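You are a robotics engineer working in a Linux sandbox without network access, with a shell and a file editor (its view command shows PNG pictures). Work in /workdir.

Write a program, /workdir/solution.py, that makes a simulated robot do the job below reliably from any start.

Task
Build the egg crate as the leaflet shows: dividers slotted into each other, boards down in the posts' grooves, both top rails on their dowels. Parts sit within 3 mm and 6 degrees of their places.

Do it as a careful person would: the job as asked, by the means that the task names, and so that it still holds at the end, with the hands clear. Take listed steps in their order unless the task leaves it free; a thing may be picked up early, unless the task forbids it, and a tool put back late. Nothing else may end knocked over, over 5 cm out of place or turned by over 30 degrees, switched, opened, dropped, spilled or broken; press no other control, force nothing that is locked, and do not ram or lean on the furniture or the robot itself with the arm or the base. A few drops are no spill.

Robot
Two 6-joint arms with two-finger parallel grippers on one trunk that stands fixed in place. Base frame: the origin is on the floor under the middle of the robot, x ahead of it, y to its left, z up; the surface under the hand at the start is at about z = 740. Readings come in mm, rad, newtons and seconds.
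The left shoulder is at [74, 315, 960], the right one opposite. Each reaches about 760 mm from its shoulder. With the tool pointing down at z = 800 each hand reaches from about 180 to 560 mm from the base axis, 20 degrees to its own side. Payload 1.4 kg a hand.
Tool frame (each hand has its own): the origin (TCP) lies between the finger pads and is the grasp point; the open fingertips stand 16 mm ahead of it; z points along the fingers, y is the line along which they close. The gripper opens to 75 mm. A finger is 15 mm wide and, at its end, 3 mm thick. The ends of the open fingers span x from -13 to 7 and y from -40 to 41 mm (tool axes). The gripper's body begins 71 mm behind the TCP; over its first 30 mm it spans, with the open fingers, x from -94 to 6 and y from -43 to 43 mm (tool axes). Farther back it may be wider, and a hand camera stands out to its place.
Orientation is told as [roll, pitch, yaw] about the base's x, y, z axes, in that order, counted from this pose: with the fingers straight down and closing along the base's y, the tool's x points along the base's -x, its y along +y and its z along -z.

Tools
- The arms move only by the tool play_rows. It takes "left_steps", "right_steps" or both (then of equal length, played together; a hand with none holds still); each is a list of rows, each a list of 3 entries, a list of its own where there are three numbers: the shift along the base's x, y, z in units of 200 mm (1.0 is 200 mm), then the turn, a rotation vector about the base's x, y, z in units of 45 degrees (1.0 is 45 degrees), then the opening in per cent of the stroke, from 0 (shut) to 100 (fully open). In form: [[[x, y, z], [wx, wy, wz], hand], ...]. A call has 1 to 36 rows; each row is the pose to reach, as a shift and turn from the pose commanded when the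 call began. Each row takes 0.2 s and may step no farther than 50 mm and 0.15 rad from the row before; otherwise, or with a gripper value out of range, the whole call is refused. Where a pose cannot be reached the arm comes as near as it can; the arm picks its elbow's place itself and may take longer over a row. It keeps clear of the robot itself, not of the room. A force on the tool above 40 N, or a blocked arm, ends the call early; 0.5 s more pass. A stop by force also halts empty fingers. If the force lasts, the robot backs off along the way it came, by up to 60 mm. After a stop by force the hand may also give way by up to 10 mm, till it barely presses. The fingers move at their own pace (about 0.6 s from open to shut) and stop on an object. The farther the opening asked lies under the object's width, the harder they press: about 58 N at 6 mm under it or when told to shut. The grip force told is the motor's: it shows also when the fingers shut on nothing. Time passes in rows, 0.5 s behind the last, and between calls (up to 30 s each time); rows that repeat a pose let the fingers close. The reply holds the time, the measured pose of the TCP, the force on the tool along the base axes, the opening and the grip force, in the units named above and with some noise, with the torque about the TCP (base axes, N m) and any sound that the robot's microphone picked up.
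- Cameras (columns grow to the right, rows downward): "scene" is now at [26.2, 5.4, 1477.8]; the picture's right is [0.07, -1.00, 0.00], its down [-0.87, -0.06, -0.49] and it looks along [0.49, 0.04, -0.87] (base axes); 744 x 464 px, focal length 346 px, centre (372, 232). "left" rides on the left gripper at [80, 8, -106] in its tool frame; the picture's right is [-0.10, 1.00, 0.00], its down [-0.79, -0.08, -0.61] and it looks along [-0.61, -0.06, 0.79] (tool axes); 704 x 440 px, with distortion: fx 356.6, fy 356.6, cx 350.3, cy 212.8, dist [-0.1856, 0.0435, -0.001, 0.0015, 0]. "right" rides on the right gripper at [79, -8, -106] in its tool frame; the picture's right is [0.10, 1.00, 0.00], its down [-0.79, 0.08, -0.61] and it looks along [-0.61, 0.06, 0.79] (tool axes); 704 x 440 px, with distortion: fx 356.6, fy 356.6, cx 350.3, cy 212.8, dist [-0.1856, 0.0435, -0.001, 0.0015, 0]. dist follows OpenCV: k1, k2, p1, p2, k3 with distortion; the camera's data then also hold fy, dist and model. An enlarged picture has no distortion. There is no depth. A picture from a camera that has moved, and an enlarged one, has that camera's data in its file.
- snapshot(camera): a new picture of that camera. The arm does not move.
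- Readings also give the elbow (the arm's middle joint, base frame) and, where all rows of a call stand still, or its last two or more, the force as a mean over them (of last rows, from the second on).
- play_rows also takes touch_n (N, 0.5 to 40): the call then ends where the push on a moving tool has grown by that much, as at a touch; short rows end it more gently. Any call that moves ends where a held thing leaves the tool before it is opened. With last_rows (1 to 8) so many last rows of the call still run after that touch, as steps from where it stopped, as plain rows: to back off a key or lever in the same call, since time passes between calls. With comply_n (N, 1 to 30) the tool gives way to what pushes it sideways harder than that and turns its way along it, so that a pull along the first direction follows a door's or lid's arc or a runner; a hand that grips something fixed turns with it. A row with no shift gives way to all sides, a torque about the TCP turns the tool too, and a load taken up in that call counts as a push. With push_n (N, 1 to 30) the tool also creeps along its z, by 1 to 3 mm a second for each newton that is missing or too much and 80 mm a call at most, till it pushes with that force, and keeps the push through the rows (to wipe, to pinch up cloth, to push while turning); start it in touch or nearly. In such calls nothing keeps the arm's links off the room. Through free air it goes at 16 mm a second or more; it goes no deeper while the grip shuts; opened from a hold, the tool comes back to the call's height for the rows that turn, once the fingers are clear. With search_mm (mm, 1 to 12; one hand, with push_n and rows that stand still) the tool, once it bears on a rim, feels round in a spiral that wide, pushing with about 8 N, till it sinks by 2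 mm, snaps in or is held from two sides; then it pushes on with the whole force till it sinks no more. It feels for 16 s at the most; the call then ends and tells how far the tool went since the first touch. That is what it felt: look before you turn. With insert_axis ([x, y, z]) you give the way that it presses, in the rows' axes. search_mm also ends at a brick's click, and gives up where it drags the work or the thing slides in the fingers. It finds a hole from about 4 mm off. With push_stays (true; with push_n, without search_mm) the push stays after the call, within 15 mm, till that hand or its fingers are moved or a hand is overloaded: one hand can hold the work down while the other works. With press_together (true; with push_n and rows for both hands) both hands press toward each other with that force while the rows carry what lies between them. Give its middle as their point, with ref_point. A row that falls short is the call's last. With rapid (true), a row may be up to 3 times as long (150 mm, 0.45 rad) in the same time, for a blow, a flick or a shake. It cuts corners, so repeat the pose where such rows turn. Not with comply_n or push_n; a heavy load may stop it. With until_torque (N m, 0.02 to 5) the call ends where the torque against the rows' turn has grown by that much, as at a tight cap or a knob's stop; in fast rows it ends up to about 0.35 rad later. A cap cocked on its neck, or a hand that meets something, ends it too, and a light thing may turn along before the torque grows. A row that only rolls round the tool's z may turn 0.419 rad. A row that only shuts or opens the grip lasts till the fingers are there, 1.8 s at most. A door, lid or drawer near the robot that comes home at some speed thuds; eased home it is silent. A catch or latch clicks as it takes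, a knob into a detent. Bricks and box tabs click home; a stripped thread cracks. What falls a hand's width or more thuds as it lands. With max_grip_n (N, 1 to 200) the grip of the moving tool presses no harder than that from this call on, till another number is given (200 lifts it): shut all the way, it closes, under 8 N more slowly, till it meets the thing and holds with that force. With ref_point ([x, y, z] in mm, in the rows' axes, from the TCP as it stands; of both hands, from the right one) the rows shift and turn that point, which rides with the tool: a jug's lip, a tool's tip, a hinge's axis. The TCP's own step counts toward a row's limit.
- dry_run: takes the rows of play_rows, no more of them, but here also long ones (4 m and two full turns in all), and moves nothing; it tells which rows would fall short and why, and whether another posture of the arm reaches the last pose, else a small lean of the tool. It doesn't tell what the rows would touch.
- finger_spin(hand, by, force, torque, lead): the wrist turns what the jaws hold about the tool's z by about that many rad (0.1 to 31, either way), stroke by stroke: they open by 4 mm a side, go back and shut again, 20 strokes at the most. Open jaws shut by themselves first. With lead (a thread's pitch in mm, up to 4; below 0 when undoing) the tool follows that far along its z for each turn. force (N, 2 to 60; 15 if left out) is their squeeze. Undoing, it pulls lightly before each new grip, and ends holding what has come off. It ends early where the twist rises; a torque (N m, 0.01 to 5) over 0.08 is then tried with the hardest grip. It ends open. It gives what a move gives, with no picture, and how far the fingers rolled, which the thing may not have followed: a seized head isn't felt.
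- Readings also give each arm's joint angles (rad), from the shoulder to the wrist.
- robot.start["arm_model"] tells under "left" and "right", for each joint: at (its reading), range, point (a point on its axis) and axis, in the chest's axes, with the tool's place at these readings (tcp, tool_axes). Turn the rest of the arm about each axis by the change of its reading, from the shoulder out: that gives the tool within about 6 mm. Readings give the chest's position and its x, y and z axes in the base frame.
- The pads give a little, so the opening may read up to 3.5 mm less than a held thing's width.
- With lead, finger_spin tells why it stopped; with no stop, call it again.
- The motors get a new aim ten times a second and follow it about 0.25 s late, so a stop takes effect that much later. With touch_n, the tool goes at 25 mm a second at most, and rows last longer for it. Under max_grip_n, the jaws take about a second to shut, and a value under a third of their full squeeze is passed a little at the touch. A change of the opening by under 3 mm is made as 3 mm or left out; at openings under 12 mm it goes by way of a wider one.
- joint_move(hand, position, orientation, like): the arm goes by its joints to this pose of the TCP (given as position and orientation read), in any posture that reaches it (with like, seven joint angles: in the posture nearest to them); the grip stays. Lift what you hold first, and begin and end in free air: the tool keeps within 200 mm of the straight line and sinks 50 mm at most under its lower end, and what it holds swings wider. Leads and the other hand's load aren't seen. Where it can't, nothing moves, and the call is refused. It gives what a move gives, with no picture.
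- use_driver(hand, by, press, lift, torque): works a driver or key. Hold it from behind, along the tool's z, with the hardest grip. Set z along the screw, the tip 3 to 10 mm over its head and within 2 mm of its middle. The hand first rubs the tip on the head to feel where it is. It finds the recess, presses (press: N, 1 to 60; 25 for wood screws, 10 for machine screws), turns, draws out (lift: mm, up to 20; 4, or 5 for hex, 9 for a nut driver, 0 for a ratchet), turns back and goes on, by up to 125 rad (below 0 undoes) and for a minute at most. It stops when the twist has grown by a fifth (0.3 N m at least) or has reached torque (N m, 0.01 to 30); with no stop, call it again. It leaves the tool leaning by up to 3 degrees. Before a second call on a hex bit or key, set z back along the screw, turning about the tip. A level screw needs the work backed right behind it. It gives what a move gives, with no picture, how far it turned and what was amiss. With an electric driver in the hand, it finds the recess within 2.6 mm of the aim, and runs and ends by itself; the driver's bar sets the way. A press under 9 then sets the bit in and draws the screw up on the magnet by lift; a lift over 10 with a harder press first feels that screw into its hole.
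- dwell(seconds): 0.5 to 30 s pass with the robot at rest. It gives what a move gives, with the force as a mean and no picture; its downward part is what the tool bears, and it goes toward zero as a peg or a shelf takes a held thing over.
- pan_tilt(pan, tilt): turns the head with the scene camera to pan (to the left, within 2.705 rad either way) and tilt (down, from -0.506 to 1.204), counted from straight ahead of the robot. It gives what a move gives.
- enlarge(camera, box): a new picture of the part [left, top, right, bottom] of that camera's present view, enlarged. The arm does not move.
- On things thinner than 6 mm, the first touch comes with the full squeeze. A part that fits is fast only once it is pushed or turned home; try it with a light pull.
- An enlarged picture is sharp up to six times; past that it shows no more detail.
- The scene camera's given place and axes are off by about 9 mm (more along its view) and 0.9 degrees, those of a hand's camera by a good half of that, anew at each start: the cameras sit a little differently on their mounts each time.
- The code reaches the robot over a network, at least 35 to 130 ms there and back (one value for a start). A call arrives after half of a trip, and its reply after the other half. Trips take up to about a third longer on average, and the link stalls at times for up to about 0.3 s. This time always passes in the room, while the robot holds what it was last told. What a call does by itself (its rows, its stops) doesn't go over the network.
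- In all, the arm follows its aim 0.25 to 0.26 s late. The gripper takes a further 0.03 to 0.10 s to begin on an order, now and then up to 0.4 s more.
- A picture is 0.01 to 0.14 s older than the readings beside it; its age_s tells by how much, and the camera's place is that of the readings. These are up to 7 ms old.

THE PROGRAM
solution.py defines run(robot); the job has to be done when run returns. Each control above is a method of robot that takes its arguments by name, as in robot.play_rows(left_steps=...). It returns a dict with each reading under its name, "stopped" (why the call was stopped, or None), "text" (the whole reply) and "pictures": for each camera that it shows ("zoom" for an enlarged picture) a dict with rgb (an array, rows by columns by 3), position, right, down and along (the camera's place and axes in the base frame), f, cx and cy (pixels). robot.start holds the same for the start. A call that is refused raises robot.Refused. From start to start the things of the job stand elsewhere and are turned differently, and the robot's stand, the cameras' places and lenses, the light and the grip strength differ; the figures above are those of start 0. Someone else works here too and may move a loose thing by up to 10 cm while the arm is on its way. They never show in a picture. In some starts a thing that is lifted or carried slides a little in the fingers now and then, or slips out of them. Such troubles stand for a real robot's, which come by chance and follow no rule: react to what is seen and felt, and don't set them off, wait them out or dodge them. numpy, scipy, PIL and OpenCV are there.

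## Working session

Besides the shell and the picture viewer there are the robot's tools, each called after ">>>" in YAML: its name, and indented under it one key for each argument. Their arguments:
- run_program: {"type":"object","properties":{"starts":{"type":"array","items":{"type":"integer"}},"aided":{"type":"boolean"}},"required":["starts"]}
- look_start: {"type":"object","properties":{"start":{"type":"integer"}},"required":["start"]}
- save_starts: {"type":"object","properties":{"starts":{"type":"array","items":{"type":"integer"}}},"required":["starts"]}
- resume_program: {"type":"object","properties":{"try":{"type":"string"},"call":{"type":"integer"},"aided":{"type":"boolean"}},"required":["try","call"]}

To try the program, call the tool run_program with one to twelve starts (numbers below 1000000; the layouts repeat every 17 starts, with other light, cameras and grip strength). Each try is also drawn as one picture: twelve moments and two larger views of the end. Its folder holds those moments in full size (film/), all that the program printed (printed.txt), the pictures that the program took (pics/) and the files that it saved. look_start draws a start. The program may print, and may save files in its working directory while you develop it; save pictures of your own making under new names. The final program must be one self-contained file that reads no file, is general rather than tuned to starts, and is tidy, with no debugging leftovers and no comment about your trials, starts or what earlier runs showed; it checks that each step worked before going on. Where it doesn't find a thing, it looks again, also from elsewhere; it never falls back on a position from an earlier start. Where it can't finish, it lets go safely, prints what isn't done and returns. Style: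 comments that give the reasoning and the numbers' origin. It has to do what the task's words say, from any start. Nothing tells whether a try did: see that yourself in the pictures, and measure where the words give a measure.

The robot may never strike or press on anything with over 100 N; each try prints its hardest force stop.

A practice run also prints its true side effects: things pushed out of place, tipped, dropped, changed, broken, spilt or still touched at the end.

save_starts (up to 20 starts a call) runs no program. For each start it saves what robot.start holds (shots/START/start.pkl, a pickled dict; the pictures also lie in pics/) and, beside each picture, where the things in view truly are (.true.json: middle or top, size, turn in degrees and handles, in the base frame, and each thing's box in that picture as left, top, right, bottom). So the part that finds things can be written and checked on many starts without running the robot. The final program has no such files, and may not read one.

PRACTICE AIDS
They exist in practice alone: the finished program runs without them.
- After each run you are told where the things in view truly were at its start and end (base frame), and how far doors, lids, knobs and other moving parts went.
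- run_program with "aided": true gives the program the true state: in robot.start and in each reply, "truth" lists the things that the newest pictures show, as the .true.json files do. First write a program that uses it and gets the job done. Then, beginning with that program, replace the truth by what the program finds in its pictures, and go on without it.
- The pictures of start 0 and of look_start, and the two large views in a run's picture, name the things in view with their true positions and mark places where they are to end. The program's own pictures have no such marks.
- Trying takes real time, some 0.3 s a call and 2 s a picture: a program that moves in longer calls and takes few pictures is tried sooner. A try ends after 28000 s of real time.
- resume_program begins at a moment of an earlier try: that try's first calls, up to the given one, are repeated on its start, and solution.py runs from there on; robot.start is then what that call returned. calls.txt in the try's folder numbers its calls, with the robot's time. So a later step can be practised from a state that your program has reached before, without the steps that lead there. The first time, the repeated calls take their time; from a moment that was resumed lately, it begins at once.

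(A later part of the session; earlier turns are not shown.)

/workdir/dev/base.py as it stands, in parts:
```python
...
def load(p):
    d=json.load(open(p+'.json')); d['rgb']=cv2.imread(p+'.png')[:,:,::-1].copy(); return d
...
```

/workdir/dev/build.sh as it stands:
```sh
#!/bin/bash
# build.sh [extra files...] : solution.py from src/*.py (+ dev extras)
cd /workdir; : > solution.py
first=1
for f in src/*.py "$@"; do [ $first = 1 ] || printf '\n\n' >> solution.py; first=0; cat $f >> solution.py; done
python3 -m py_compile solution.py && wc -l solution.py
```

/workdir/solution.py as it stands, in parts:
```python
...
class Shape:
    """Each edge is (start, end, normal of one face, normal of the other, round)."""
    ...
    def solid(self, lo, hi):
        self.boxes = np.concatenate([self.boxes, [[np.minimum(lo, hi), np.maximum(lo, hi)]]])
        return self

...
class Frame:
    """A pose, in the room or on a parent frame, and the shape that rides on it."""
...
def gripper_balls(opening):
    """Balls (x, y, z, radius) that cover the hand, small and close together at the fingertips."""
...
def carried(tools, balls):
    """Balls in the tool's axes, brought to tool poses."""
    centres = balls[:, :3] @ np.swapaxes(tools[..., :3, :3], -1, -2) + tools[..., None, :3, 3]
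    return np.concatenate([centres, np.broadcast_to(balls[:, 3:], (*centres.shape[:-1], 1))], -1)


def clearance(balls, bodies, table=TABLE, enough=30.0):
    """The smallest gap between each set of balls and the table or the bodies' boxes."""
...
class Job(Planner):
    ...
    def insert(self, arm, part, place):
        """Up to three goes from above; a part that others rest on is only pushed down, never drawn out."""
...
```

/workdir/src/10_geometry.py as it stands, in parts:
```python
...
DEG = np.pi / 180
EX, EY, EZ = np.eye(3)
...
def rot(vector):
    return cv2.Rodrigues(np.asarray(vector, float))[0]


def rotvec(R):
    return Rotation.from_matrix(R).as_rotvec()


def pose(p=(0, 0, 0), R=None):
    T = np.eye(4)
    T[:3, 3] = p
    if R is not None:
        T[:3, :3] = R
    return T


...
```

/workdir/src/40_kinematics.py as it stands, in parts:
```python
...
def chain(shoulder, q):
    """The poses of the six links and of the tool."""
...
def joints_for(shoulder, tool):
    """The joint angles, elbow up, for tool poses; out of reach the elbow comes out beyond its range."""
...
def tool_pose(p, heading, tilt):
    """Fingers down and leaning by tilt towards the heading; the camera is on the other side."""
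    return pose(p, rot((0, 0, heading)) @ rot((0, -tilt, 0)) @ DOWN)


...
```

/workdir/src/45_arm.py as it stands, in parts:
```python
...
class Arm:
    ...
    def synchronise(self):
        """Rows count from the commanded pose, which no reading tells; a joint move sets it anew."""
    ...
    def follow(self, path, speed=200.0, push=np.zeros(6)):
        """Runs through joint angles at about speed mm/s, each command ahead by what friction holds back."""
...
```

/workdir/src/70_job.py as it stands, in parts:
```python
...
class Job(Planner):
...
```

```bash
cd /workdir; sed -n '3p;15,17p;626,760p' runs/030_start100/log.txt | sed 's/  */ /g; s/look#\([0-9]*\).*AT/#\1 AT/' | grep -v "settle\|swing\|lowered" | cut -c1-190
```

```text
 11 10.7 kit [('floor', '[299.8 19.3 -179.3]', '0.79'), ('short stand', '[315.0 301.3 -84.2]', '0.77'), ('long stand', '[476.0 -236.2 -113.6]', '0.78'), ('post block', '[555.0 261.9 -72.6]',
 25 52.3 right errors [-0.5 -0.1 0.5 0.8 2.1 3.0 0.0 0.0 0.0 0.4 0.0 -0.0] [2.2 -6.3 1.4 -0.1 -0.1 -0.0] [-0.1 -0.4 -0.3 0.1 -0.1 0.4]
 25 52.3 slide floor 
 25 52.3 park right
1252 1341.2 #214 AT[2.2 -0.3 0.9 -0.4 -0.6 -0.2]
1252 1341.2 posts [-0.2 0.0 0.5 -0.4] 
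1253 1343.5 let_go right
1258 1346.0 #215 AT[1.6 -0.3 0.6 0.2 -0.7 -0.1]
1262 1349.4 #216 AT[1.4 -0.0 0.3 0.5 -0.2 -0.2]
1262 1349.4 seat end board OK [1.4 -0.0 0.3 0.5 -0.2 -0.2]
1262 1349.4 watch left
1262 1349.4 pick top rail
1262 1349.4 grip right top rail 
1267 1366.9 TEXT right hand out of reach, approached as far as the arm can: row 6 (row 6: the arm would meet the robot's body; short by 9.0 mm and 0.0 rad) right joints allow a turn about th
1267 1366.9 grip RAISED Halt the right arm met something on its way
1267 1366.9 recover 
1271 1373.1 park left
1272 1378.5 park right
1274 1385.7 take_stock 
1276 1385.7 look#217 0.1s 2211/0.87 floor 1775/0.90[-0.0 0.0 -0.0] @[340.9 -1.1 179.2] z947.3
1277 1385.7 look#218 0.3s 833/0.58 short 833/0.58[0.2 -0.0 0.0] @[315.0 301.3 -84.2] z947.3
1278 1385.7 look#219 0.1s 1387/0.80 long 907/0.74[0.2 0.1 0.1] @[474.2 -235.2 -113.8] z947.3
1279 1385.7 look#220 0.0s 206/0.92 post 206/0.92[0.3 -0.2 0.1] @[545.7 263.7 -74.2] z947.3
1280 1385.7 look#221 0.0s 322/0.90 top r 254/0.92[-0.1 -0.1 0.1] @[310.0 -322.6 90.2] z947.3
1281 1385.7 look#222 0.0s 167/0.88 top r 167/0.88[-0.6 -0.1 -0.0] @[198.6 -329.4 88.0] z947.3
1281 1385.7 inspect
1281 1385.7 watch left
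1284 1393.2 look#223 0.6s 777/0.76 2214/0.88 hand[0.5 -0.3 -0.2 -0.0 -0.1 -0.1] floor 2587/0.87[-0.0 -0.1 0.0] @[340.9 -1.0 179.2] z1008.7
1284 1393.2 watch right
1287 1399.4 look#224 1.2s 709/0.76 2214/0.88 hand[-0.1 -1.2 -1.3 0.1 0.1 0.1] floor 2585/0.88[0.0 0.0 -0.0] @[340.9 -1.0 179.2] z1009.0
1290 1399.4 look#225 0.6s 1906/0.87 1067/0.86 1063/0.88 floor 2929/0.88[0.1 0.0 0.0] @[340.7 -1.1 179.2] z1008.8
1290 1399.4 seat end board OK [0.8 0.2 0.1 0.7 0.1 -0.2]
1290 1399.4 seat end board OK [-0.1 0.3 0.4 0.7 -0.1 -0.2]
1290 1399.4 seat side board OK [-0.4 -0.6 0.3 -0.8 -0.0 -0.2]
1290 1399.4 seat side board OK [0.0 0.7 0.3 0.6 -0.0 -0.1]
1290 1399.4 seat post OK [0.1 -0.3 0.3 0.0 -0.3 0.8]
1290 1399.4 seat post OK [-0.4 -0.2 0.3 0.1 0.0 0.2]
1290 1399.4 seat post OK [0.2 -0.1 0.4 -0.0 -0.1 -1.3]
1290 1399.4 seat post OK [-0.2 0.2 0.3 -0.0 0.0 0.4]
1290 1399.4 seat cross divider OK [0.4 0.3 0.4 0.3 -0.0 0.5]
1290 1399.4 seat cross divider OK [0.2 -0.1 0.2 0.2 -0.0 0.7]
1290 1399.4 seat cross divider OK [0.0 -0.3 0.3 0.0 -0.0 0.3]
1290 1399.4 seat long divider OK [0.3 0.3 0.4 0.4 0.0 -0.1]
1290 1399.4 seat long divider OK [0.5 -0.7 0.4 -0.8 0.0 -0.1]
1290 1399.4 watch left
1290 1399.4 pick top rail
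1290 1399.4 grip right top rail 
1295 1411.9 look#226 0.6s 385/0.86 80/0.88 hand[2.0 -0.5 0.1 0.1 0.1 0.0] top r 192/0.91[-0.1 -0.2 -0.0] @[309.9 -322.7 90.1] z786.5
1299 1415.8 look#227 0.9s 343/0.87 92/0.86 hand[0.9 0.3 -0.5 -0.1 0.0 -0.1] top r 192/0.93[0.0 0.0 0.0] @[309.9 -322.7 90.1] z774.9
1303 1419.8 look#228 0.4s 301/0.87 100/0.87 hand[0.1 -0.3 0.0 0.1 -0.0 -0.1] top r 187/0.91[0.0 -0.0 0.0] @[310.0 -322.6 90.2] z760.2
1306 1424.2 gripped 22.8 w24 d10 cost 0.5 q [7.8 19.8 49.4 23.6 -31.6 95.2]
1310 1428.3 look#229 0.3s 294/0.90 99/0.72 hand[0.2 0.1 -0.1 0.0 -0.0 -0.1] top r 164/0.89[-0.6 -0.2 -0.2 0.1 0.1 0.1]
1310 1428.3 watch left
1310 1428.3 insert top rail [-105.0 0.0]
1314 1444.1 thread q [33.9 40.2 -17.3 48.1 22.3 -54.9]
1317 1444.1 #230 AT[4.9 1.2 33.6 0.1 -0.6 -0.3]
1324 1451.5 #231 AT[0.4 0.8 16.2 0.4 0.3 -0.2]
1328 1454.0 #232 AT[0.3 0.6 16.2 0.4 0.4 -0.2]
1332 1456.3 #233 AT[1.3 -1.2 7.6 -0.4 -0.2 -0.2]
1337 1460.8 #234 AT[0.2 0.5 0.1 0.1 -0.0 -0.0]
1338 1463.0 let_go right
1343 1465.4 #235 AT[0.2 0.4 -0.1 0.7 -0.0 -0.0]
1347 1468.8 #236 AT[0.1 0.1 0.0 0.8 -0.0 0.0]
1347 1468.8 seat top rail OK [0.1 0.1 0.0 0.8 -0.0 0.0]
1347 1468.8 watch left
1347 1468.8 pick top rail
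1347 1468.8 grip right top rail 
1351 1479.1 TEXT right hand out of reach, approached as far as the arm can: row 7 (row 7: the arm would meet the robot's body; short by 7.0 mm and 0.0 rad) right joints allow a turn about th
1351 1479.1 grip RAISED Halt the right arm met something on its way
1351 1479.1 recover 
1355 1485.3 park left
1356 1490.8 park right
1358 1498.5 take_stock 
1360 1498.5 look#237 0.1s 2218/0.87 floor 1804/0.90[-0.0 0.0 0.0] @[340.9 -1.1 179.2] z946.3
1361 1498.5 look#238 0.3s 833/0.59 short 833/0.59[0.2 0.0 -0.0] @[315.0 301.3 -84.2] z946.3
1362 1498.5 look#239 0.0s 1403/0.81 long 907/0.75[0.3 0.1 -0.1] @[474.2 -235.2 -113.9] z946.3
1363 1498.5 look#240 0.0s 206/0.92 post 206/0.92[0.1 -0.1 -0.1] @[545.7 263.8 -74.2] z946.3
1364 1498.5 look#241 0.0s 167/0.89 top r 167/0.89[-0.1 -0.0 -0.1] @[198.6 -329.4 88.0] z946.3
1364 1498.5 inspect
1364 1498.5 watch left
1367 1505.6 look#242 0.6s 730/0.80 2222/0.88 hand[0.3 0.3 -0.6 0.1 -0.1 0.2] floor 2604/0.88[-0.1 -0.1 -0.0] @[340.9 -1.0 179.2] z1008.3
1367 1505.6 watch right
1370 1511.8 look#243 0.7s 697/0.77 2218/0.87 hand[-0.2 -0.3 -1.2 0.2 -0.1 -0.1] floor 2598/0.87[-0.0 -0.0 -0.0] @[340.9 -1.0 179.2] z1009.5
1373 1511.8 look#244 0.8s 1873/0.87 1052/0.85 1051/0.89 floor 3016/0.88[0.1 0.0 0.0] @[340.8 -1.1 179.2] z1008.2
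1373 1511.8 seat top rail OK [0.3 -0.2 0.4 0.3 -0.0 -0.0]
1373 1511.8 seat end board OK [0.6 0.2 0.3 0.7 0.3 -0.1]
1373 1511.8 seat end board OK [0.0 0.5 0.3 -0.0 0.0 -0.1]
1373 1511.8 seat side board OK [-0.0 -0.5 0.3 -0.8 -0.0 -0.2]
1373 1511.8 seat side board OK [-0.0 0.6 0.2 0.6 -0.1 -0.1]
1373 1511.8 seat post OK [-0.0 -0.2 0.2 -0.0 -0.2 0.7]
1373 1511.8 seat post OK [-0.4 -0.3 0.2 0.1 -0.0 0.1]
1373 1511.8 seat post OK [0.1 0.1 0.5 -0.2 -0.2 -0.4]
1373 1511.8 seat post OK [-0.2 -0.1 0.2 -0.0 0.1 0.2]
1373 1511.8 seat cross divider OK [0.4 0.2 0.5 0.3 -0.0 0.5]
1373 1511.8 seat cross divider OK [0.3 -0.2 0.3 0.2 -0.0 0.7]
1373 1511.8 seat cross divider OK [0.1 -0.3 0.4 0.1 0.0 0.3]
1373 1511.8 seat long divider OK [0.0 0.4 0.3 0.5 0.0 -0.0]
1373 1511.8 seat long divider OK [0.5 -0.7 0.3 -0.8 0.0 -0.1]
1373 1511.8 watch left
1373 1511.8 pick top rail
1373 1511.8 grip right top rail 
1378 1524.7 look#245 0.2s 164/0.90 118/0.92 hand[0.5 -0.2 -0.3 0.1 0.1 -0.1] top r 282/0.90[-0.1 -0.1 0.0] @[198.6 -329.4 88.0] z793.9
1382 1528.6 look#246 0.2s 166/0.93 118/0.92 hand[-0.0 -0.1 0.0 -0.0 0.0 0.1] top r 284/0.93[0.0 -0.1 0.1] @[198.7 -329.4 88.1] z777.9
1383 1530.4 TEXT right hand out of reach, approached as far as the arm can: row 3 (row 3: the arm would meet the robot's body; short by 4.0 mm and 0.0 rad) right joints allow a turn about th
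1386 1531.6 look#247 0.2s 190/0.93 113/0.90 hand[0.3 0.2 -0.2 -0.0 0.0 -0.0] top r 303/0.92[-0.0 0.1 -0.1] @[198.6 -329.5 87.9] z762.8
1393 1540.8 gripped 24.4 w24 d10 cost 3.7 q [-20.1 14.5 60.4 28.2 -7.1 68.3]
1397 1545.1 seek moved top rail [0.7 -0.6 -3.0 -1.2 -2.4 0.3]
1397 1545.1 look#248 0.3s 93/1.00 117/0.82 hand[-0.1 0.0 0.0 -0.1 -0.1 -0.0] top r 210/0.90[0.2 -0.7 -6.5 -3.3 0.2 -0.1]
1397 1545.1 watch left
1397 1545.1 insert top rail [105.0 0.0]
1401 1558.5 thread q [65.3 28.3 1.1 58.7 -4.2 -27.6]
1404 1558.5 #249 AT[4.0 -2.1 29.9 -0.7 -0.9 -0.1]
1413 1568.4 seek moved short stand [2.2 -1.3 -0.0 0.0 -0.0 0.1]
1413 1568.4 #250 AT[-1.3 -0.0 16.2 -0.3 0.6 -0.0]
1417 1571.2 #251 AT[1.0 -1.1 9.0 -0.9 -0.4 -0.1]
1422 1575.4 #252 AT[-0.1 0.0 0.2 -0.5 -0.0 -0.1]
1423 1577.6 let_go right
1428 1580.1 #253 AT[-0.1 -0.2 0.1 -0.4 -0.0 -0.0]
1432 1583.7 #254 AT[-0.1 0.1 -0.2 -0.1 0.1 0.0]
1432 1583.7 seat top rail OK [-0.1 0.1 -0.2 -0.1 0.1 0.0]
1432 1583.7 inspect
```

```bash
cd /workdir; sed -n 108,226p src/45_arm.py
```

```text
    # -- commands
    def play(self, aims, **options):
        """Commands one row for each set of joint angles. Tells whether all rows ran."""
        limit = np.array([47, 0.14]) * (3 if options.get("rapid") else 1)  # a little under what a row may step
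        rows = []
        for aim in np.clip(aims, LOW - [0, 0, 6 * DEG, 0, 0, 0], HIGH):
            last = rows[-1] if rows else self.aim
            for parts in range(1, 100):
                between = np.linspace(last, aim, parts + 1)
                tools = chain(self.shoulder, between)[-1]
                steps = np.array([twist_between(A, B) for A, B in zip(tools, tools[1:])])
                if (np.linalg.norm(steps.reshape(-1, 2, 3), axis=2) < limit).all():
                    break
            rows += list(between[1:])
        for i in range(0, len(rows), 36):
            origin, *tools = chain(self.shoulder, np.array([self.aim] + rows[i:i + 36]))[-1]
            steps = [[((T[:3, 3] - origin[:3, 3]) / 200).tolist(),
                      (rotvec(T[:3, :3] @ origin[:3, :3].T) / (45 * DEG)).tolist(), self.grip] for T in tools]
            reply = self.robot.play_rows(**{self.name + "_steps": steps}, **options)
            self.read(reply)
            self.partner.read(reply)
            self.aim = rows[i:i + 36][-1]
            self.in_step &= "out of reach" not in reply["text"]
            stopped = reply["stopped"] or ("it would meet the robot" if "robot's body" in reply["text"] else "")
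            if stopped:
                print(f"The {self.name} arm stopped: {stopped}")
                # A stop sets the commands of both arms to where they are.
                for arm in (self, self.partner):
                    arm.aim, arm.in_step = arm.q, False
            if "left the tool" in stopped or self.has_lost() or self.partner.has_lost():
                raise Halt("a part has slipped out of the fingers")
            if stopped:
                return False
        return True

    def synchronise(self):
        """Rows count from the commanded pose, which no reading tells; a joint move sets it anew."""
        T = chain(self.shoulder, self.q)[-1]
        try:
            reply = self.robot.joint_move(hand=self.name, position=T[:3, 3].tolist(),
                                          orientation=Rotation.from_matrix(T[:3, :3] @ DOWN).as_euler("xyz").tolist())
        except self.robot.Refused:
            return
        self.aim, self.in_step = self.q, True
        self.read(reply)

    def open_to(self, opening):
        self.grip = float(np.clip(100 * opening / STROKE, 0, 100))
        return self.play([self.q] * 3)

    def follow(self, path, speed=200.0, push=np.zeros(6)):
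        """Runs through joint angles at about speed mm/s, each command ahead by what friction holds back."""
        path = np.vstack([self.q, path])
        tools = chain(self.shoulder, path)[-1]
        legs = np.maximum(np.linalg.norm(np.diff(tools[:, :3, 3], axis=0), axis=1),
                          np.abs(np.diff(path, axis=0)).max(1) * 330)
        way = np.r_[0, np.cumsum(legs + 1e-6)]
        count = int(way[-1] / (speed * ROW)) + 3
        pace = np.minimum(np.minimum(np.arange(count), np.arange(count)[::-1]) + 0.7, 2.5)
        marks = np.r_[0, np.cumsum(pace)] / pace.sum() * way[-1]
        q = np.stack([np.interp(marks, way, joint) for joint in path.T], 1)
        # A joint that has next to no way to go is better left sticking.
        left = np.array([q[min(i + 3, count)] - q[max(i - 3, 0)] for i in range(1, count + 1)])
        lead = TRAIL * np.sign(np.diff(q, axis=0)) * (np.abs(left) > 0.15 * DEG)
        return self.play(np.vstack([q[1:] + lead, q[-1] + lead[-1], q[-1]]) + push)

    def line(self, start, goal, count=8):
        """Joint angles along the straight way between two true tool poses."""
        turn = rotvec(goal[:3, :3] @ start[:3, :3].T)
        return self.solve(np.array([pose(start[:3, 3] + s * (goal[:3, 3] - start[:3, 3]), rot(s * turn) @ start[:3, :3])
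                                    for s in np.arange(1, count + 1) / count]))

    def glide(self, goal, speed=60.0, **options):
        return self.follow(self.line(self.hand.world, goal), speed, **options)

    def pressing(self, force, point):
        """The lead of the joints' commands that makes a point of the hand exert a force."""
        return force @ point_slopes(self.links(self.q), point)[0] / STIFFNESS

    def pulse(self, change):
        """Moves joints by little: a short command past their friction, then back to where they should be."""
        way = (change < 0).astype(int), np.arange(6)
        load = gravity_torques(chain(self.shoulder, self.q))
        loaded = LOAD_FRICTION * np.abs(load) - LOAD_HELP * load * np.sign(change)
        size = (BREAKAWAY + self.stickiness)[way] + loaded + np.abs(change) / FOLLOWS
        before = self.q
        done = self.play([before + np.sign(change) * size] * 2 + [before + change], rapid=True)
        short = (np.abs(change) - (self.q - before) * np.sign(change)) * (change != 0)
        stuck = (change != 0) & (np.abs(self.q - before) < 0.08 * DEG)
        self.stickiness[way] += np.clip(0.35 * short / FOLLOWS, -0.2 * DEG, 0.2 * DEG) + 0.05 * DEG * stuck
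        self.stickiness = np.clip(self.stickiness, -0.6 * DEG, 0.8 * DEG)
        return done

    def settle(self, goal, measure, pulses=12):
        """Pulses the tool towards goal till measure @ (its twist from there) is within 1 in every row."""
        caution, last, best = 1.0, np.inf, np.inf
        for attempt in range(pulses + 1):
            miss = measure @ twist_between(goal, self.hand.world)
            worst = np.abs(miss).max()
            best = min(best, worst)
            # A miss that has grown and stays is a sign of contact, which more pulses only make worse.
            if worst < 1 or attempt == pulses or min(worst, last) > best + 3 and attempt:
                return worst
            caution, last = caution * 0.4 if 0.8 < worst / last < 1.25 else 1.0, worst
            frames = self.links(self.q)
            axes = np.array([T[:3, axis] for T, axis in zip(frames, AXES)]).T
            slopes = measure @ np.vstack([goal[:3, :3].T @ point_slopes(frames, frames[6][:3, 3])[0],
                                          goal[:3, :3].T @ axes])
            # Every joint that moves adds its own scatter, so as few are moved as will do, more if it stalls.
            options = []
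            for used in SUBSETS:
                A = slopes[:, used]
                reach = (A * A).sum(0)
                change = np.zeros(6)
                change[used] = -np.linalg.solve(A.T @ A + np.diag(0.04 * reach + 1.0), A.T @ miss)
                scatter = (reach * (SCATTER[used] ** 2 + (0.2 * change[used]) ** 2)).sum()
                options.append((((miss + slopes @ change) ** 2).sum() + caution * scatter, change))
            if not self.pulse(min(options, key=lambda option: option[0])[1]):
                return np.inf
```

```bash
cd /workdir; export OMP_NUM_THREADS=1; cat > dev/probe.py <<'E'
import pickle as _pk
def run(robot):
    job=Job(robot); out=[]
    for arm in job.arms:
        arm.synchronise(); arm.errors[:]=0
    arm=job.right
    def dry(tools,opening):
        origin=chain(arm.shoulder,arm.aim)[-1]
        steps=[[((T[:3,3]-origin[:3,3])/200).tolist(),(rotvec(T[:3,:3]@origin[:3,:3].T)/(45*DEG)).tolist(),100*opening/75] for T in tools]
        return robot.dry_run(right_steps=steps)['text']
    for y,headings in ((-326,(90,-90)),(-60,(0,90,45))):
      for heading in headings:
        arm.follow([joints_for(arm.shoulder,tool_pose((330,y,930),heading*DEG,0))]); arm.synchronise()
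        for lean in ((0,14,25) if abs(heading)==90 else (0,)):
            for tilt in (0,22,-15):
                for z in (757,790,830):
                    R=rot(EY*lean*DEG)@tool_pose((0,0,0),heading*DEG,tilt*DEG)[:3,:3]
                    xs=np.arange(305,165,-4.)
                    tools=[pose((330,y,z),R)]+[pose((x,y,z),R) for x in xs]
                    t=dry(tools,38); out.append((y,heading,lean,tilt,z,tools,t))
    _pk.dump(out,open('dry.pkl','wb')); print(out[0][-1][:900])
E
dev/build.sh dev/probe.py
```

```text
2803 solution.py
```

>>> run_program:
  starts: [100]

```text
start 100: the program ran to its end; ended at 41 s after 111 calls; force stops 0; side effects: none; picture: runs/032_start100/film.png
truly, at the start (base frame, mm): egg crate floor middle [304.0, 22.0, 754.0], turned 0.0 degrees; corner post middle [534.0, 347.0, 790.0], turned -163.0 degrees; corner post middle [551.0, 291.0, 790.0], turned 107.0 degrees; corner post middle [568.0, 236.0, 790.0], turned -163.0 degrees; corner post middle [585.0, 180.0, 790.0], turned 107.0 degrees; long divider middle [263.0, 298.0, 773.0], turned -84.0 degrees; long side board middle [339.0, 306.0, 782.0], turned -84.0 degrees; end board middle [514.0, -250.0, 782.0], turned -114.0 degrees; top rail middle [201.0, -326.0, 747.0], turned 88.0 degrees; long divider middle [301.0, 302.0, 773.0], turned -84.0 degrees; long side board middle [377.0, 309.0, 782.0], turned -84.0 degrees; end board middle [548.0, -265.0, 782.0], turned -114.0 degrees; top rail middle [312.0, -320.0, 747.0], turned 90.0 degrees; cross divider middle [409.0, -204.0, 773.0], turned -114.0 degrees; cross divider middle [444.0, -219.0, 773.0], turned -114.0 degrees; cross divider middle [479.0, -234.0, 773.0], turned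 -114.0 degrees
truly, at the end (base frame, mm): egg crate floor middle [304.0, 22.0, 754.0], turned 0.0 degrees; corner post middle [534.0, 347.0, 790.0], turned -163.0 degrees; corner post middle [551.0, 291.0, 790.0], turned 107.0 degrees; corner post middle [568.0, 236.0, 790.0], turned -163.0 degrees; corner post middle [585.0, 180.0, 790.0], turned 107.0 degrees; long divider middle [263.0, 298.0, 773.0], turned -84.0 degrees; long side board middle [339.0, 306.0, 782.0], turned -84.0 degrees; end board middle [514.0, -250.0, 782.0], turned -114.0 degrees; top rail middle [201.0, -326.0, 747.0], turned 88.0 degrees; long divider middle [301.0, 302.0, 773.0], turned -84.0 degrees; long side board middle [377.0, 309.0, 782.0], turned -84.0 degrees; end board middle [548.0, -265.0, 782.0], turned -114.0 degrees; top rail middle [312.0, -320.0, 747.0], turned 90.0 degrees; cross divider middle [409.0, -204.0, 773.0], turned -114.0 degrees; cross divider middle [444.0, -219.0, 773.0], turned -114.0 degrees; cross divider middle [479.0, -234.0, 773.0], turned -114.0 degrees
right hand would fall short: row 23, 24, 25, 26, 27, 28, 29, 30, 31, 32, 33, 34, 35, 36 (row 23: the arm would meet the robot's body; short by 7.0 mm and 0.0 rad; no clear posture reaches the last pose from here)
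```

```bash
cd /workdir && ls src dev dev/bak && wc -l src/* && cat dev/probe.py && cat dev/build.sh
```

```text
dev:
a.png
b.png
bak
base.py
build.sh
crop.py
drop.py
e.py
e1.py
e10.py
e11.py
e12.py
e2.py
e3.py
e4.py
e5.py
e6.py
e7.py
e8.py
e9.py
ed.py
ev.py
fit4.pkl
groups.pkl
hook.py
kin0.py
kin_data.pkl
lay.py
layouts.pkl
lg.sh
lo.py
m0.png
m1.png
m2.png
mont.py
montage.py
o1.txt
o2.txt
p1.py
p2.py
probe.py
raw.py
shapes0.py
slips.py
st.py
t1.py
t10.py
t11.py
t12.py
t13.py
t14.py
t15.py
t16.py
t17.py
t18.py
t19.py
t2.py
t20.py
t21.py
t22.py
t23.py
t24.py
t25.py
t26.py
t27.py
t28.py
t29.py
t3.py
t30.py
t31.py
t32.py
t33.py
t34.py
t35.py
t36.py
t37.py
t38.py
t39.py
t4.py
t40.py
t41.py
t42.py
t5.py
t6.py
t7.py
t8.py
t9.py
th.py

dev/bak:
src_020
src_023
src_025
src_026
src_027
src_028
src_029
src_030
src_rake

src:
10_geometry.py
20_parts.py
30_vision.py
35_finding.py
37_fallen.py
40_kinematics.py
45_arm.py
50_bench.py
60_plan.py
70_job.py
   190 src/10_geometry.py
   158 src/20_parts.py
   286 src/30_vision.py
   150 src/35_finding.py
   138 src/37_fallen.py
   151 src/40_kinematics.py
   226 src/45_arm.py
   277 src/50_bench.py
   534 src/60_plan.py
   652 src/70_job.py
  2762 total
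import pickle as _pk
def run(robot):
    job=Job(robot); out=[]
    for arm in job.arms:
        arm.synchronise(); arm.errors[:]=0
    arm=job.right
    def dry(tools,opening):
        origin=chain(arm.shoulder,arm.aim)[-1]
        steps=[[((T[:3,3]-origin[:3,3])/200).tolist(),(rotvec(T[:3,:3]@origin[:3,:3].T)/(45*DEG)).tolist(),100*opening/75] for T in tools]
        return robot.dry_run(right_steps=steps)['text']
    for y,headings in ((-326,(90,-90)),(-60,(0,90,45))):
      for heading in headings:
        arm.follow([joints_for(arm.shoulder,tool_pose((330,y,930),heading*DEG,0))]); arm.synchronise()
        for lean in ((0,14,25) if abs(heading)==90 else (0,)):
            for tilt in (0,22,-15):
                for z in (757,790,830):
                    R=rot(EY*lean*DEG)@tool_pose((0,0,0),heading*DEG,tilt*DEG)[:3,:3]
                    xs=np.arange(305,165,-4.)
                    tools=[pose((330,y,z),R)]+[pose((x,y,z),R) for x in xs]
                    t=dry(tools,38); out.append((y,heading,lean,tilt,z,tools,t))
    _pk.dump(out,open('dry.pkl','wb')); print(out[0][-1][:900])
#!/bin/bash
# build.sh [extra files...] : solution.py from src/*.py (+ dev extras)
cd /workdir; : > solution.py
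first=1
for f in src/*.py "$@"; do [ $first = 1 ] || printf '\n\n' >> solution.py; first=0; cat $f >> solution.py; done
python3 -m py_compile solution.py && wc -l solution.py
```

```bash
cd /workdir && cat src/40_kinematics.py && grep -n "trunk" src/*.py
```

```text
# ----------------------------------------------------------------------------
# The arm's geometry. Joints, alike for both arms and all 0 with the upper arm upright and the rest
# ahead: turn about z, three pitches about y, the wrist's swing about z, the roll about the tool.
# Lengths and ranges are those of robot.start["arm_model"].
# ----------------------------------------------------------------------------
LINKS = np.array([(0, 0, 0), (20, 0, 0), (0, 0, 264), (245, 0, 60), (74, 0, 0), (0, 0, 0)], float)
AXES = [2, 1, 1, 1, 2, 0]
FLANGE = pose((166.3, 0, -44), [(0, 0, 1), (0, 1, 0), (-1, 0, 0)])
# The turn stops where the arm would pass the trunk. The elbow stops 26 degrees short of straight:
# beyond that the robot bends it by itself, by about a degree at each call.
LOW = np.array([-110, -88, -50, -88, -88, -118]) * DEG
HIGH = np.array([110, 118, 84, 88, 88, 118]) * DEG
DOWN = np.diag([-1.0, 1.0, -1.0])  # the tool's axes at orientation [0, 0, 0]


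def about(axis, angle):
    """Poses that turn about a coordinate axis, for angles of any array shape."""
    T = np.tile(np.eye(4), (*np.shape(angle), 1, 1))
    i, j = (axis + 1) % 3, (axis + 2) % 3
    T[..., i, i] = T[..., j, j] = np.cos(angle)
    T[..., j, i] = np.sin(angle)
    T[..., i, j] = -np.sin(angle)
    return T


def chain(shoulder, q):
    """The poses of the six links and of the tool."""
    frames, T = [], shoulder
    for i in range(6):
        T = T @ pose(LINKS[i]) @ about(AXES[i], q[..., i])
        frames.append(T)
    return frames + [T @ FLANGE]


def joints_for(shoulder, tool):
    """The joint angles, elbow up, for tool poses; out of reach the elbow comes out beyond its range."""
    T = inv(shoulder) @ tool @ inv(FLANGE)
    x, y, z = np.moveaxis(T[..., :3, 3], -1, 0)
    turn = np.arctan2(y, x)
    R = about(2, -turn) @ T
    # The pitch is counted from straight down, so that it never has to wrap.
    pitch = QUARTER + np.arctan2(-R[..., 0, 0], -R[..., 2, 0])
    swing = np.arcsin(np.clip(R[..., 1, 0], -1, 1))
    roll = np.arctan2(-R[..., 1, 2], R[..., 1, 1])
    out = np.hypot(x, y) - LINKS[1, 0] - LINKS[4, 0] * np.cos(pitch)
    up = z + LINKS[4, 0] * np.sin(pitch)
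    upper, fore = LINKS[2, 2], np.linalg.norm(LINKS[3])
    cosine = (out ** 2 + up ** 2 - upper ** 2 - fore ** 2) / (2 * upper * fore)
    bend = np.arccos(np.clip(cosine, -1, 1)) - np.maximum(cosine - 1, 0)
    lean = np.arctan2(out, up) - np.arctan2(fore * np.sin(bend), upper + fore * np.cos(bend))
    elbow = bend - np.arctan2(LINKS[3, 0], LINKS[3, 2])
    return np.stack([turn, lean, elbow, pitch - lean - elbow, swing, roll], -1)


def headroom(q):
    """How far the nearest joint is from the end of its range; a stretched elbow needs 1 degree a mm."""
    return np.minimum((q - LOW) * [1, 1, 0.5, 1, 1, 1], HIGH - q).min(-1)


def drawn_in(q):
    """Joint angles with an overstretched elbow bent into its range; the tool keeps its direction."""
    excess = np.maximum(LOW[2] - q[..., 2:3], 0)
    return np.clip(q + excess * [0, -0.5, 1, -0.5, 0, 0], LOW, HIGH)


def point_slopes(frames, points):
    """The velocities of points on the tool for each joint: points by 3 by 6."""
    axes = np.array([T[:3, axis] for T, axis in zip(frames, AXES)])
    origins = np.array([T[:3, 3] for T in frames[:6]])
    return np.cross(axes, np.reshape(points, (-1, 1, 3)) - origins).transpose(0, 2, 1)


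def tool_pose(p, heading, tilt):
    """Fingers down and leaning by tilt towards the heading; the camera is on the other side."""
    return pose(p, rot((0, 0, heading)) @ rot((0, -tilt, 0)) @ DOWN)


# ----------------------------------------------------------------------------
# The gripper's outline in the tool's axes, measured in pictures of the hands
# ----------------------------------------------------------------------------
STROKE, TIP = 75.0, 16.0
# A finger is a plate, straight on the camera's side at x = 7: z, its far edge's x, its thickness.
FINGER = np.array([(TIP, -7, 2), (-11, -28, 6), (-40, -52, 17), (-52, -68, 21.5), (-65, -92, 23.3), (-73, -94, 23.3)])


@cache
def gripper_balls(opening):
    """Balls (x, y, z, radius) that cover the hand, small and close together at the fingertips."""
    balls = []
    for z in (16, 12, 8, 3, -2, -8, -14, -21, -28, -36, -45, -55):
        far, thick = (np.interp(-z, -FINGER[:, 0], FINGER[:, k]) for k in (1, 2))
        for x in np.linspace(far, 7, 4 if z > 0 else 6):
            balls += [(x, side * (opening / 2 + y), z, 0) for side in (-1, 1) for y in (0, thick)]
    wide = max(opening / 2 + 12, 32)
    balls += [(x, y, -78, 14) for x in (-82, -57, -31, -5) for y in np.linspace(-wide, wide, 4)]
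    balls += [(-44, 0, z, 42) for z in (-120, -160, -200)]
    balls += [(x, 0, -120, 10) for x in (15, 35, 55)] + [(85, 0, -112, 22)]
    return np.array(balls)


def arm_balls(frames):
    """Balls that cover the upper arm and the forearm."""
    shoulder, elbow, wrist = (frames[i][..., :3, 3] for i in (1, 2, 3))
    centres = [a + (b - a) * s for a, b in ((shoulder, elbow), (elbow, wrist)) for s in (0.25, 0.5, 0.75, 1)]
    centres = np.stack(centres, -2)
    return np.concatenate([centres, np.full((*centres.shape[:-1], 1), 55.0)], -1)


def carried(tools, balls):
    """Balls in the tool's axes, brought to tool poses."""
    centres = balls[:, :3] @ np.swapaxes(tools[..., :3, :3], -1, -2) + tools[..., None, :3, 3]
    return np.concatenate([centres, np.broadcast_to(balls[:, 3:], (*centres.shape[:-1], 1))], -1)


def clearance(balls, bodies, table=TABLE, enough=30.0):
    """The smallest gap between each set of balls and the table or the bodies' boxes."""
    row = balls.reshape(-1, 4)
    gap = np.minimum(row[:, 2] - row[:, 3] - table, enough)
    for body in bodies:
        T, boxes = body.world, body.shape.boxes
        lo, hi = boxes[:, 0].min(0), boxes[:, 1].max(0)
        local = (row[:, :3] - T[:3, 3]) @ T[:3, :3]
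        near = np.flatnonzero((np.maximum(lo - local, local - hi).max(1) < row[:, 3] + enough))
        for lo, hi in boxes if len(near) else []:
            beyond = np.maximum(lo - local[near], local[near] - hi)
            distance = np.linalg.norm(np.maximum(beyond, 0), axis=1) + np.minimum(beyond.max(1), 0)
            gap[near] = np.minimum(gap[near], distance - row[near, 3])
    return gap.reshape(balls.shape[:-1]).min(-1)


def finger_corners(opening, side, rows):
    return np.array([(x, side * (opening / 2 + y), z) for z, far, thick in FINGER[rows]
                     for x in (far, 7) for y in (0, thick)])


def fingers_shape(opening):
    """The fingertips' outline as the hand's own camera sees it: the near outer edge and the pad's far edge."""
    shape = Shape()
    for side in (-1, 1):
        outer = [(7, thick, z) for z, _, thick in FINGER[:2]]
        inner = [(7, 0, TIP)] + [(far, 0, z) for z, far, _ in FINGER[:2]]
        for line in (outer, inner):
            line = (np.array(line) + (0, opening / 2 + 0.25, 0)) * (1, side, 1)
            shape.edges += [(a, b, EX, EX, False) for a, b in zip(line, line[1:])]
    return shape


# Boxes that cover the arm in pictures: (link, corner, corner). The first is the gripper's slide.
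COVERS = [(link, box_points(np.array(lo, float), np.array(hi, float), 25)) for link, lo, hi in [
    (6, (-96, -46, -95), (7, 46, -63)), (6, (-76, -32, -170), (-12, 32, -90)), (6, (-20, -20, -138), (108, 20, -92)),
    (3, (-40, -42, -45), (112, 42, 95)), (2, (-45, -52, -45), (285, 52, 105)), (1, (-50, -58, -60), (50, 58, 310))]]
src/40_kinematics.py:9:# The turn stops where the arm would pass the trunk. The elbow stops 26 degrees short of straight:
src/50_bench.py:32:        self.trunk = Frame(np.eye(4), Shape().solid((-300, -520, 800), (167, 520, 865)))
src/50_bench.py:45:        return self.strangers(*frames) + [self.trunk, self.wall]
src/50_bench.py:85:        screens = shown + [self.trunk]
src/50_bench.py:263:        return Clues(view, kind, self.things, [self.trunk], self.open_table)
src/60_plan.py:346:        # The fingers need about 38 mm between the crate and the trunk.
src/60_plan.py:348:        total, level = gap_cost(nearest - corners(self.trunk)[:, 0].max() - 38), pose(EZ * FLOOR_TOP)
src/60_plan.py:390:        around = self.fixed_round(thing) + [self.trunk, self.wall]
src/60_plan.py:452:        # Out to the side it is in no one's way later; under the trunk it could not be lifted again.
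src/60_plan.py:455:        worth += 20 * (room < 25) + NEVER * ((room < 8) | (balls[..., 0].min(1) < corners(self.trunk)[:, 0].max() + 25))
src/60_plan.py:483:        """The lack of room, and the joint angles, on the way up to a level; under the trunk it first steps out."""
src/70_job.py:83:        self.trunk.local = pose(EX * np.mean([arm.errors[12] for arm in self.arms]))
src/70_job.py:575:        screens = self.things + [part, self.trunk]
```

```bash
cd /workdir && cat dev/base.py && cat > dev/t43.py <<'EOF'
import sys,pickle,re
sys.path.insert(0,'/workdir')
import numpy as np
import solution as S
from solution import *
out=pickle.load(open('runs/032_start100/dry.pkl','rb'))
print(out[0][-1][:1500]); print(len(out))
trunk=Frame(np.eye(4), Shape().solid((-300, -520, 800), (167, 520, 865)))
for y,h,lean,tilt,z,tools,t in out:
    rows=[int(x) for x in re.findall(r'[Rr]ow (\d+)',t)]
    T=np.array(tools)
    c=clearance(carried(T,gripper_balls(38)),[trunk],table=0,enough=60)
    xs=T[:,0,3]
    k=np.flatnonzero(c<0)
    print(y,h,lean,tilt,z,'first',rows[:1], 'x',xs[rows[0]-1] if rows else None,'model zero at',xs[k[0]] if len(k) else None, 'c', c[rows[0]-1].round(1) if rows else None, t[:0])
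EOF
export OMP_NUM_THREADS=1; python3 dev/t43.py
```

```text
import json,pickle,time,glob,sys
for f in sorted(glob.glob('/workdir/src/*.py')): exec(compile(open(f).read(),f,'exec'))
np.set_printoptions(precision=2,suppress=True,linewidth=170)
def load(p):
    d=json.load(open(p+'.json')); d['rgb']=cv2.imread(p+'.png')[:,:,::-1].copy(); return d
def draw(view,marks,scale=1):
    im=cv2.resize(view.rgb[:,:,::-1],None,fx=scale,fy=scale,interpolation=cv2.INTER_LINEAR).copy()
    if view.blind is not None:
        b=cv2.resize(view.blind,im.shape[1::-1],interpolation=cv2.INTER_NEAREST)>0; im[b]=im[b]*.7+(70,0,0)
    m=[m for m in marks if m.view is view]
    if m:
        m=m[0]
        w=m.residuals(1.)[1] if hasattr(m,'sure') else np.ones(len(m.uv))
        for p,ww in zip(m.uv,w):
            cv2.circle(im,tuple((((p+.5)*scale-.5)*8).round().astype(int)),6,(0,255,0) if ww>.15 else (255,0,255),-1,cv2.LINE_AA,3)
    return im
KINDS={'egg crate floor':(FLOOR,758),'corner post':(POST,756),'long divider':(LONG,748),'long side board':(SIDE,748),'end board':(END,748),'top rail':(RAIL,740),'cross divider':(CROSS,748)}
def truth_things(t):
    T=[Thing(KINDS[x['name']][0],flat(*x['centre'][:2],KINDS[x['name']][1],x['yaw']*DEG)) for x in t if x['name'] in KINDS]
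    for r in RACKS:
        ps=[p for p in T if p.kind in [k for k,_ in r.stock]]
        if len(ps)!=len(r.stock): continue
        c=np.mean([p.world[:2,3] for p in ps],0)
        yaw=yaw_of(ps[0].world) if r.name!='post block' else yaw_of(max(ps,key=lambda p:p.world[1,3]).world)+QUARTER
        rk=Thing(r,flat(*c,740,yaw)); T.append(rk)
        for p in ps: p.attach(rk)
    return T
def layout(i): return truth_things(pickle.load(open('/workdir/dev/layouts.pkl','rb'))[i%17])
right hand would fall short: row 23, 24, 25, 26, 27, 28, 29, 30, 31, 32, 33, 34, 35, 36 (row 23: the arm would meet the robot's body; short by 7.0 mm and 0.0 rad; no clear posture reaches the last pose from here)
99
-326 90 0 0 757 first [23] x 221.0 model zero at 209.0 c 8.0 
-326 90 0 0 790 first [23] x 221.0 model zero at 209.0 c 8.2 
-326 90 0 0 830 first [26] x 209.0 model zero at 197.0 c 7.6 
-326 90 0 22 757 first [23] x 221.0 model zero at 209.0 c 8.0 
-326 90 0 22 790 first [23] x 221.0 model zero at 209.0 c 8.0 
-326 90 0 22 830 first [25] x 213.0 model zero at 201.0 c 9.1 
-326 90 0 -15 757 first [23] x 221.0 model zero at 209.0 c 8.0 
-326 90 0 -15 790 first [23] x 221.0 model zero at 209.0 c 8.0 
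-326 90 0 -15 830 first [23] x 221.0 model zero at 205.0 c 13.1 
-326 90 14 0 757 first [27] x 205.0 model zero at 193.0 c 11.6 
-326 90 14 0 790 first [27] x 205.0 model zero at 193.0 c 11.6 
-326 90 14 0 830 first [28] x 201.0 model zero at 189.0 c 9.8 
-326 90 14 22 757 first [26] x 209.0 model zero at 193.0 c 14.0 
-326 90 14 22 790 first [26] x 209.0 model zero at 193.0 c 14.0 
-326 90 14 22 830 first [28] x 201.0 model zero at 189.0 c 8.6 
-326 90 14 -15 757 first [25] x 213.0 model zero at 197.0 c 14.0 
-326 90 14 -15 790 first [25] x 213.0 model zero at 197.0 c 14.0 
-326 90 14 -15 830 first [27] x 205.0 model zero at 193.0 c 8.2 
-326 90 25 0 757 first [29] x 197.0 model zero at 181.0 c 14.0 
-326 90 25 0 790 first [28] x 201.0 model zero at 185.0 c 12.3 
-326 90 25 0 830 first [28] x 201.0 model zero at 189.0 c 8.2 
-326 90 25 22 757 first [29] x 197.0 model zero at 181.0 c 11.8 
-326 90 25 22 790 first [28] x 201.0 model zero at 185.0 c 12.1 
-326 90 25 22 830 first [27] x 205.0 model zero at 193.0 c 11.6 
-326 90 25 -15 757 first [27] x 205.0 model zero at 189.0 c 15.3 
-326 90 25 -15 790 first [27] x 205.0 model zero at 189.0 c 15.3 
-326 90 25 -15 830 first [27] x 205.0 model zero at 193.0 c 11.7 
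-326 -90 0 0 757 first [23] x 221.0 model zero at 209.0 c 8.0 
-326 -90 0 0 790 first [23] x 221.0 model zero at 209.0 c 8.2 
-326 -90 0 0 830 first [26] x 209.0 model zero at 197.0 c 7.6 
-326 -90 0 22 757 first [23] x 221.0 model zero at 209.0 c 8.0 
-326 -90 0 22 790 first [23] x 221.0 model zero at 209.0 c 8.0 
-326 -90 0 22 830 first [25] x 213.0 model zero at 201.0 c 9.1 
-326 -90 0 -15 757 first [23] x 221.0 model zero at 209.0 c 8.0 
-326 -90 0 -15 790 first [23] x 221.0 model zero at 209.0 c 8.0 
-326 -90 0 -15 830 first [23] x 221.0 model zero at 205.0 c 13.1 
-326 -90 14 0 757 first [27] x 205.0 model zero at 193.0 c 11.6 
-326 -90 14 0 790 first [27] x 205.0 model zero at 193.0 c 11.6 
-326 -90 14 0 830 first [28] x 201.0 model zero at 189.0 c 9.8 
-326 -90 14 22 757 first [26] x 209.0 model zero at 193.0 c 14.0 
-326 -90 14 22 790 first [26] x 209.0 model zero at 193.0 c 14.0 
-326 -90 14 22 830 first [28] x 201.0 model zero at 189.0 c 8.6 
-326 -90 14 -15 757 first [25] x 213.0 model zero at 197.0 c 14.0 
-326 -90 14 -15 790 first [25] x 213.0 model zero at 197.0 c 14.0 
-326 -90 14 -15 830 first [27] x 205.0 model zero at 193.0 c 8.2 
-326 -90 25 0 757 first [29] x 197.0 model zero at 181.0 c 14.0 
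-326 -90 25 0 790 first [28] x 201.0 model zero at 185.0 c 12.3 
-326 -90 25 0 830 first [28] x 201.0 model zero at 189.0 c 8.2 
-326 -90 25 22 757 first [29] x 197.0 model zero at 181.0 c 11.8 
-326 -90 25 22 790 first [28] x 201.0 model zero at 185.0 c 12.1 
-326 -90 25 22 830 first [27] x 205.0 model zero at 193.0 c 11.6 
-326 -90 25 -15 757 first [27] x 205.0 model zero at 189.0 c 15.3 
-326 -90 25 -15 790 first [27] x 205.0 model zero at 189.0 c 15.3 
-326 -90 25 -15 830 first [27] x 205.0 model zero at 193.0 c 11.7 
-60 0 0 0 757 first [] x None model zero at 273.0 c None 
-60 0 0 0 790 first [] x None model zero at 173.0 c None 
-60 0 0 0 830 first [] x None model zero at 173.0 c None 
-60 0 0 22 757 first [3] x 301.0 model zero at 305.0 c -8.8 
-60 0 0 22 790 first [6] x 289.0 model zero at 305.0 c -20.8 
-60 0 0 22 830 first [34] x 177.0 model zero at 185.0 c -7.0 
-60 0 0 -15 757 first [] x None model zero at None c None 
-60 0 0 -15 790 first [] x None model zero at 169.0 c None 
-60 0 0 -15 830 first [36] x 169.0 model zero at 177.0 c -8.9 
-60 90 0 0 757 first [23] x 221.0 model zero at 209.0 c 8.0 
-60 90 0 0 790 first [23] x 221.0 model zero at 209.0 c 8.2 
-60 90 0 0 830 first [26] x 209.0 model zero at 197.0 c 7.6 
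-60 90 0 22 757 first [23] x 221.0 model zero at 209.0 c 8.0 
-60 90 0 22 790 first [23] x 221.0 model zero at 209.0 c 8.0 
-60 90 0 22 830 first [25] x 213.0 model zero at 201.0 c 9.1 
-60 90 0 -15 757 first [23] x 221.0 model zero at 209.0 c 8.0 
-60 90 0 -15 790 first [23] x 221.0 model zero at 209.0 c 8.0 
-60 90 0 -15 830 first [23] x 221.0 model zero at 205.0 c 13.1 
-60 90 14 0 757 first [27] x 205.0 model zero at 193.0 c 11.6 
-60 90 14 0 790 first [27] x 205.0 model zero at 193.0 c 11.6 
-60 90 14 0 830 first [28] x 201.0 model zero at 189.0 c 9.8 
-60 90 14 22 757 first [26] x 209.0 model zero at 193.0 c 14.0 
-60 90 14 22 790 first [26] x 209.0 model zero at 193.0 c 14.0 
-60 90 14 22 830 first [28] x 201.0 model zero at 189.0 c 8.6 
-60 90 14 -15 757 first [25] x 213.0 model zero at 197.0 c 14.0 
-60 90 14 -15 790 first [25] x 213.0 model zero at 197.0 c 14.0 
-60 90 14 -15 830 first [27] x 205.0 model zero at 193.0 c 8.2 
-60 90 25 0 757 first [29] x 197.0 model zero at 181.0 c 14.0 
-60 90 25 0 790 first [28] x 201.0 model zero at 185.0 c 12.3 
-60 90 25 0 830 first [28] x 201.0 model zero at 189.0 c 8.2 
-60 90 25 22 757 first [29] x 197.0 model zero at 181.0 c 11.8 
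-60 90 25 22 790 first [28] x 201.0 model zero at 185.0 c 12.1 
-60 90 25 22 830 first [27] x 205.0 model zero at 193.0 c 11.6 
-60 90 25 -15 757 first [27] x 205.0 model zero at 189.0 c 15.3 
-60 90 25 -15 790 first [27] x 205.0 model zero at 189.0 c 15.3 
-60 90 25 -15 830 first [1] x 330.0 model zero at 193.0 c 60.0 
-60 45 0 0 757 first [26] x 209.0 model zero at 245.0 c -18.0 
-60 45 0 0 790 first [26] x 209.0 model zero at 197.0 c 8.1 
-60 45 0 0 830 first [28] x 201.0 model zero at 193.0 c 4.8 
-60 45 0 22 757 first [14] x 257.0 model zero at 273.0 c -17.4 
-60 45 0 22 790 first [16] x 249.0 model zero at 273.0 c -25.0 
-60 45 0 22 830 first [26] x 209.0 model zero at 205.0 c 3.5 
-60 45 0 -15 757 first [29] x 197.0 model zero at 189.0 c 0.2 
-60 45 0 -15 790 first [29] x 197.0 model zero at 189.0 c 6.4 
-60 45 0 -15 830 first [29] x 197.0 model zero at 189.0 c 7.4 
```

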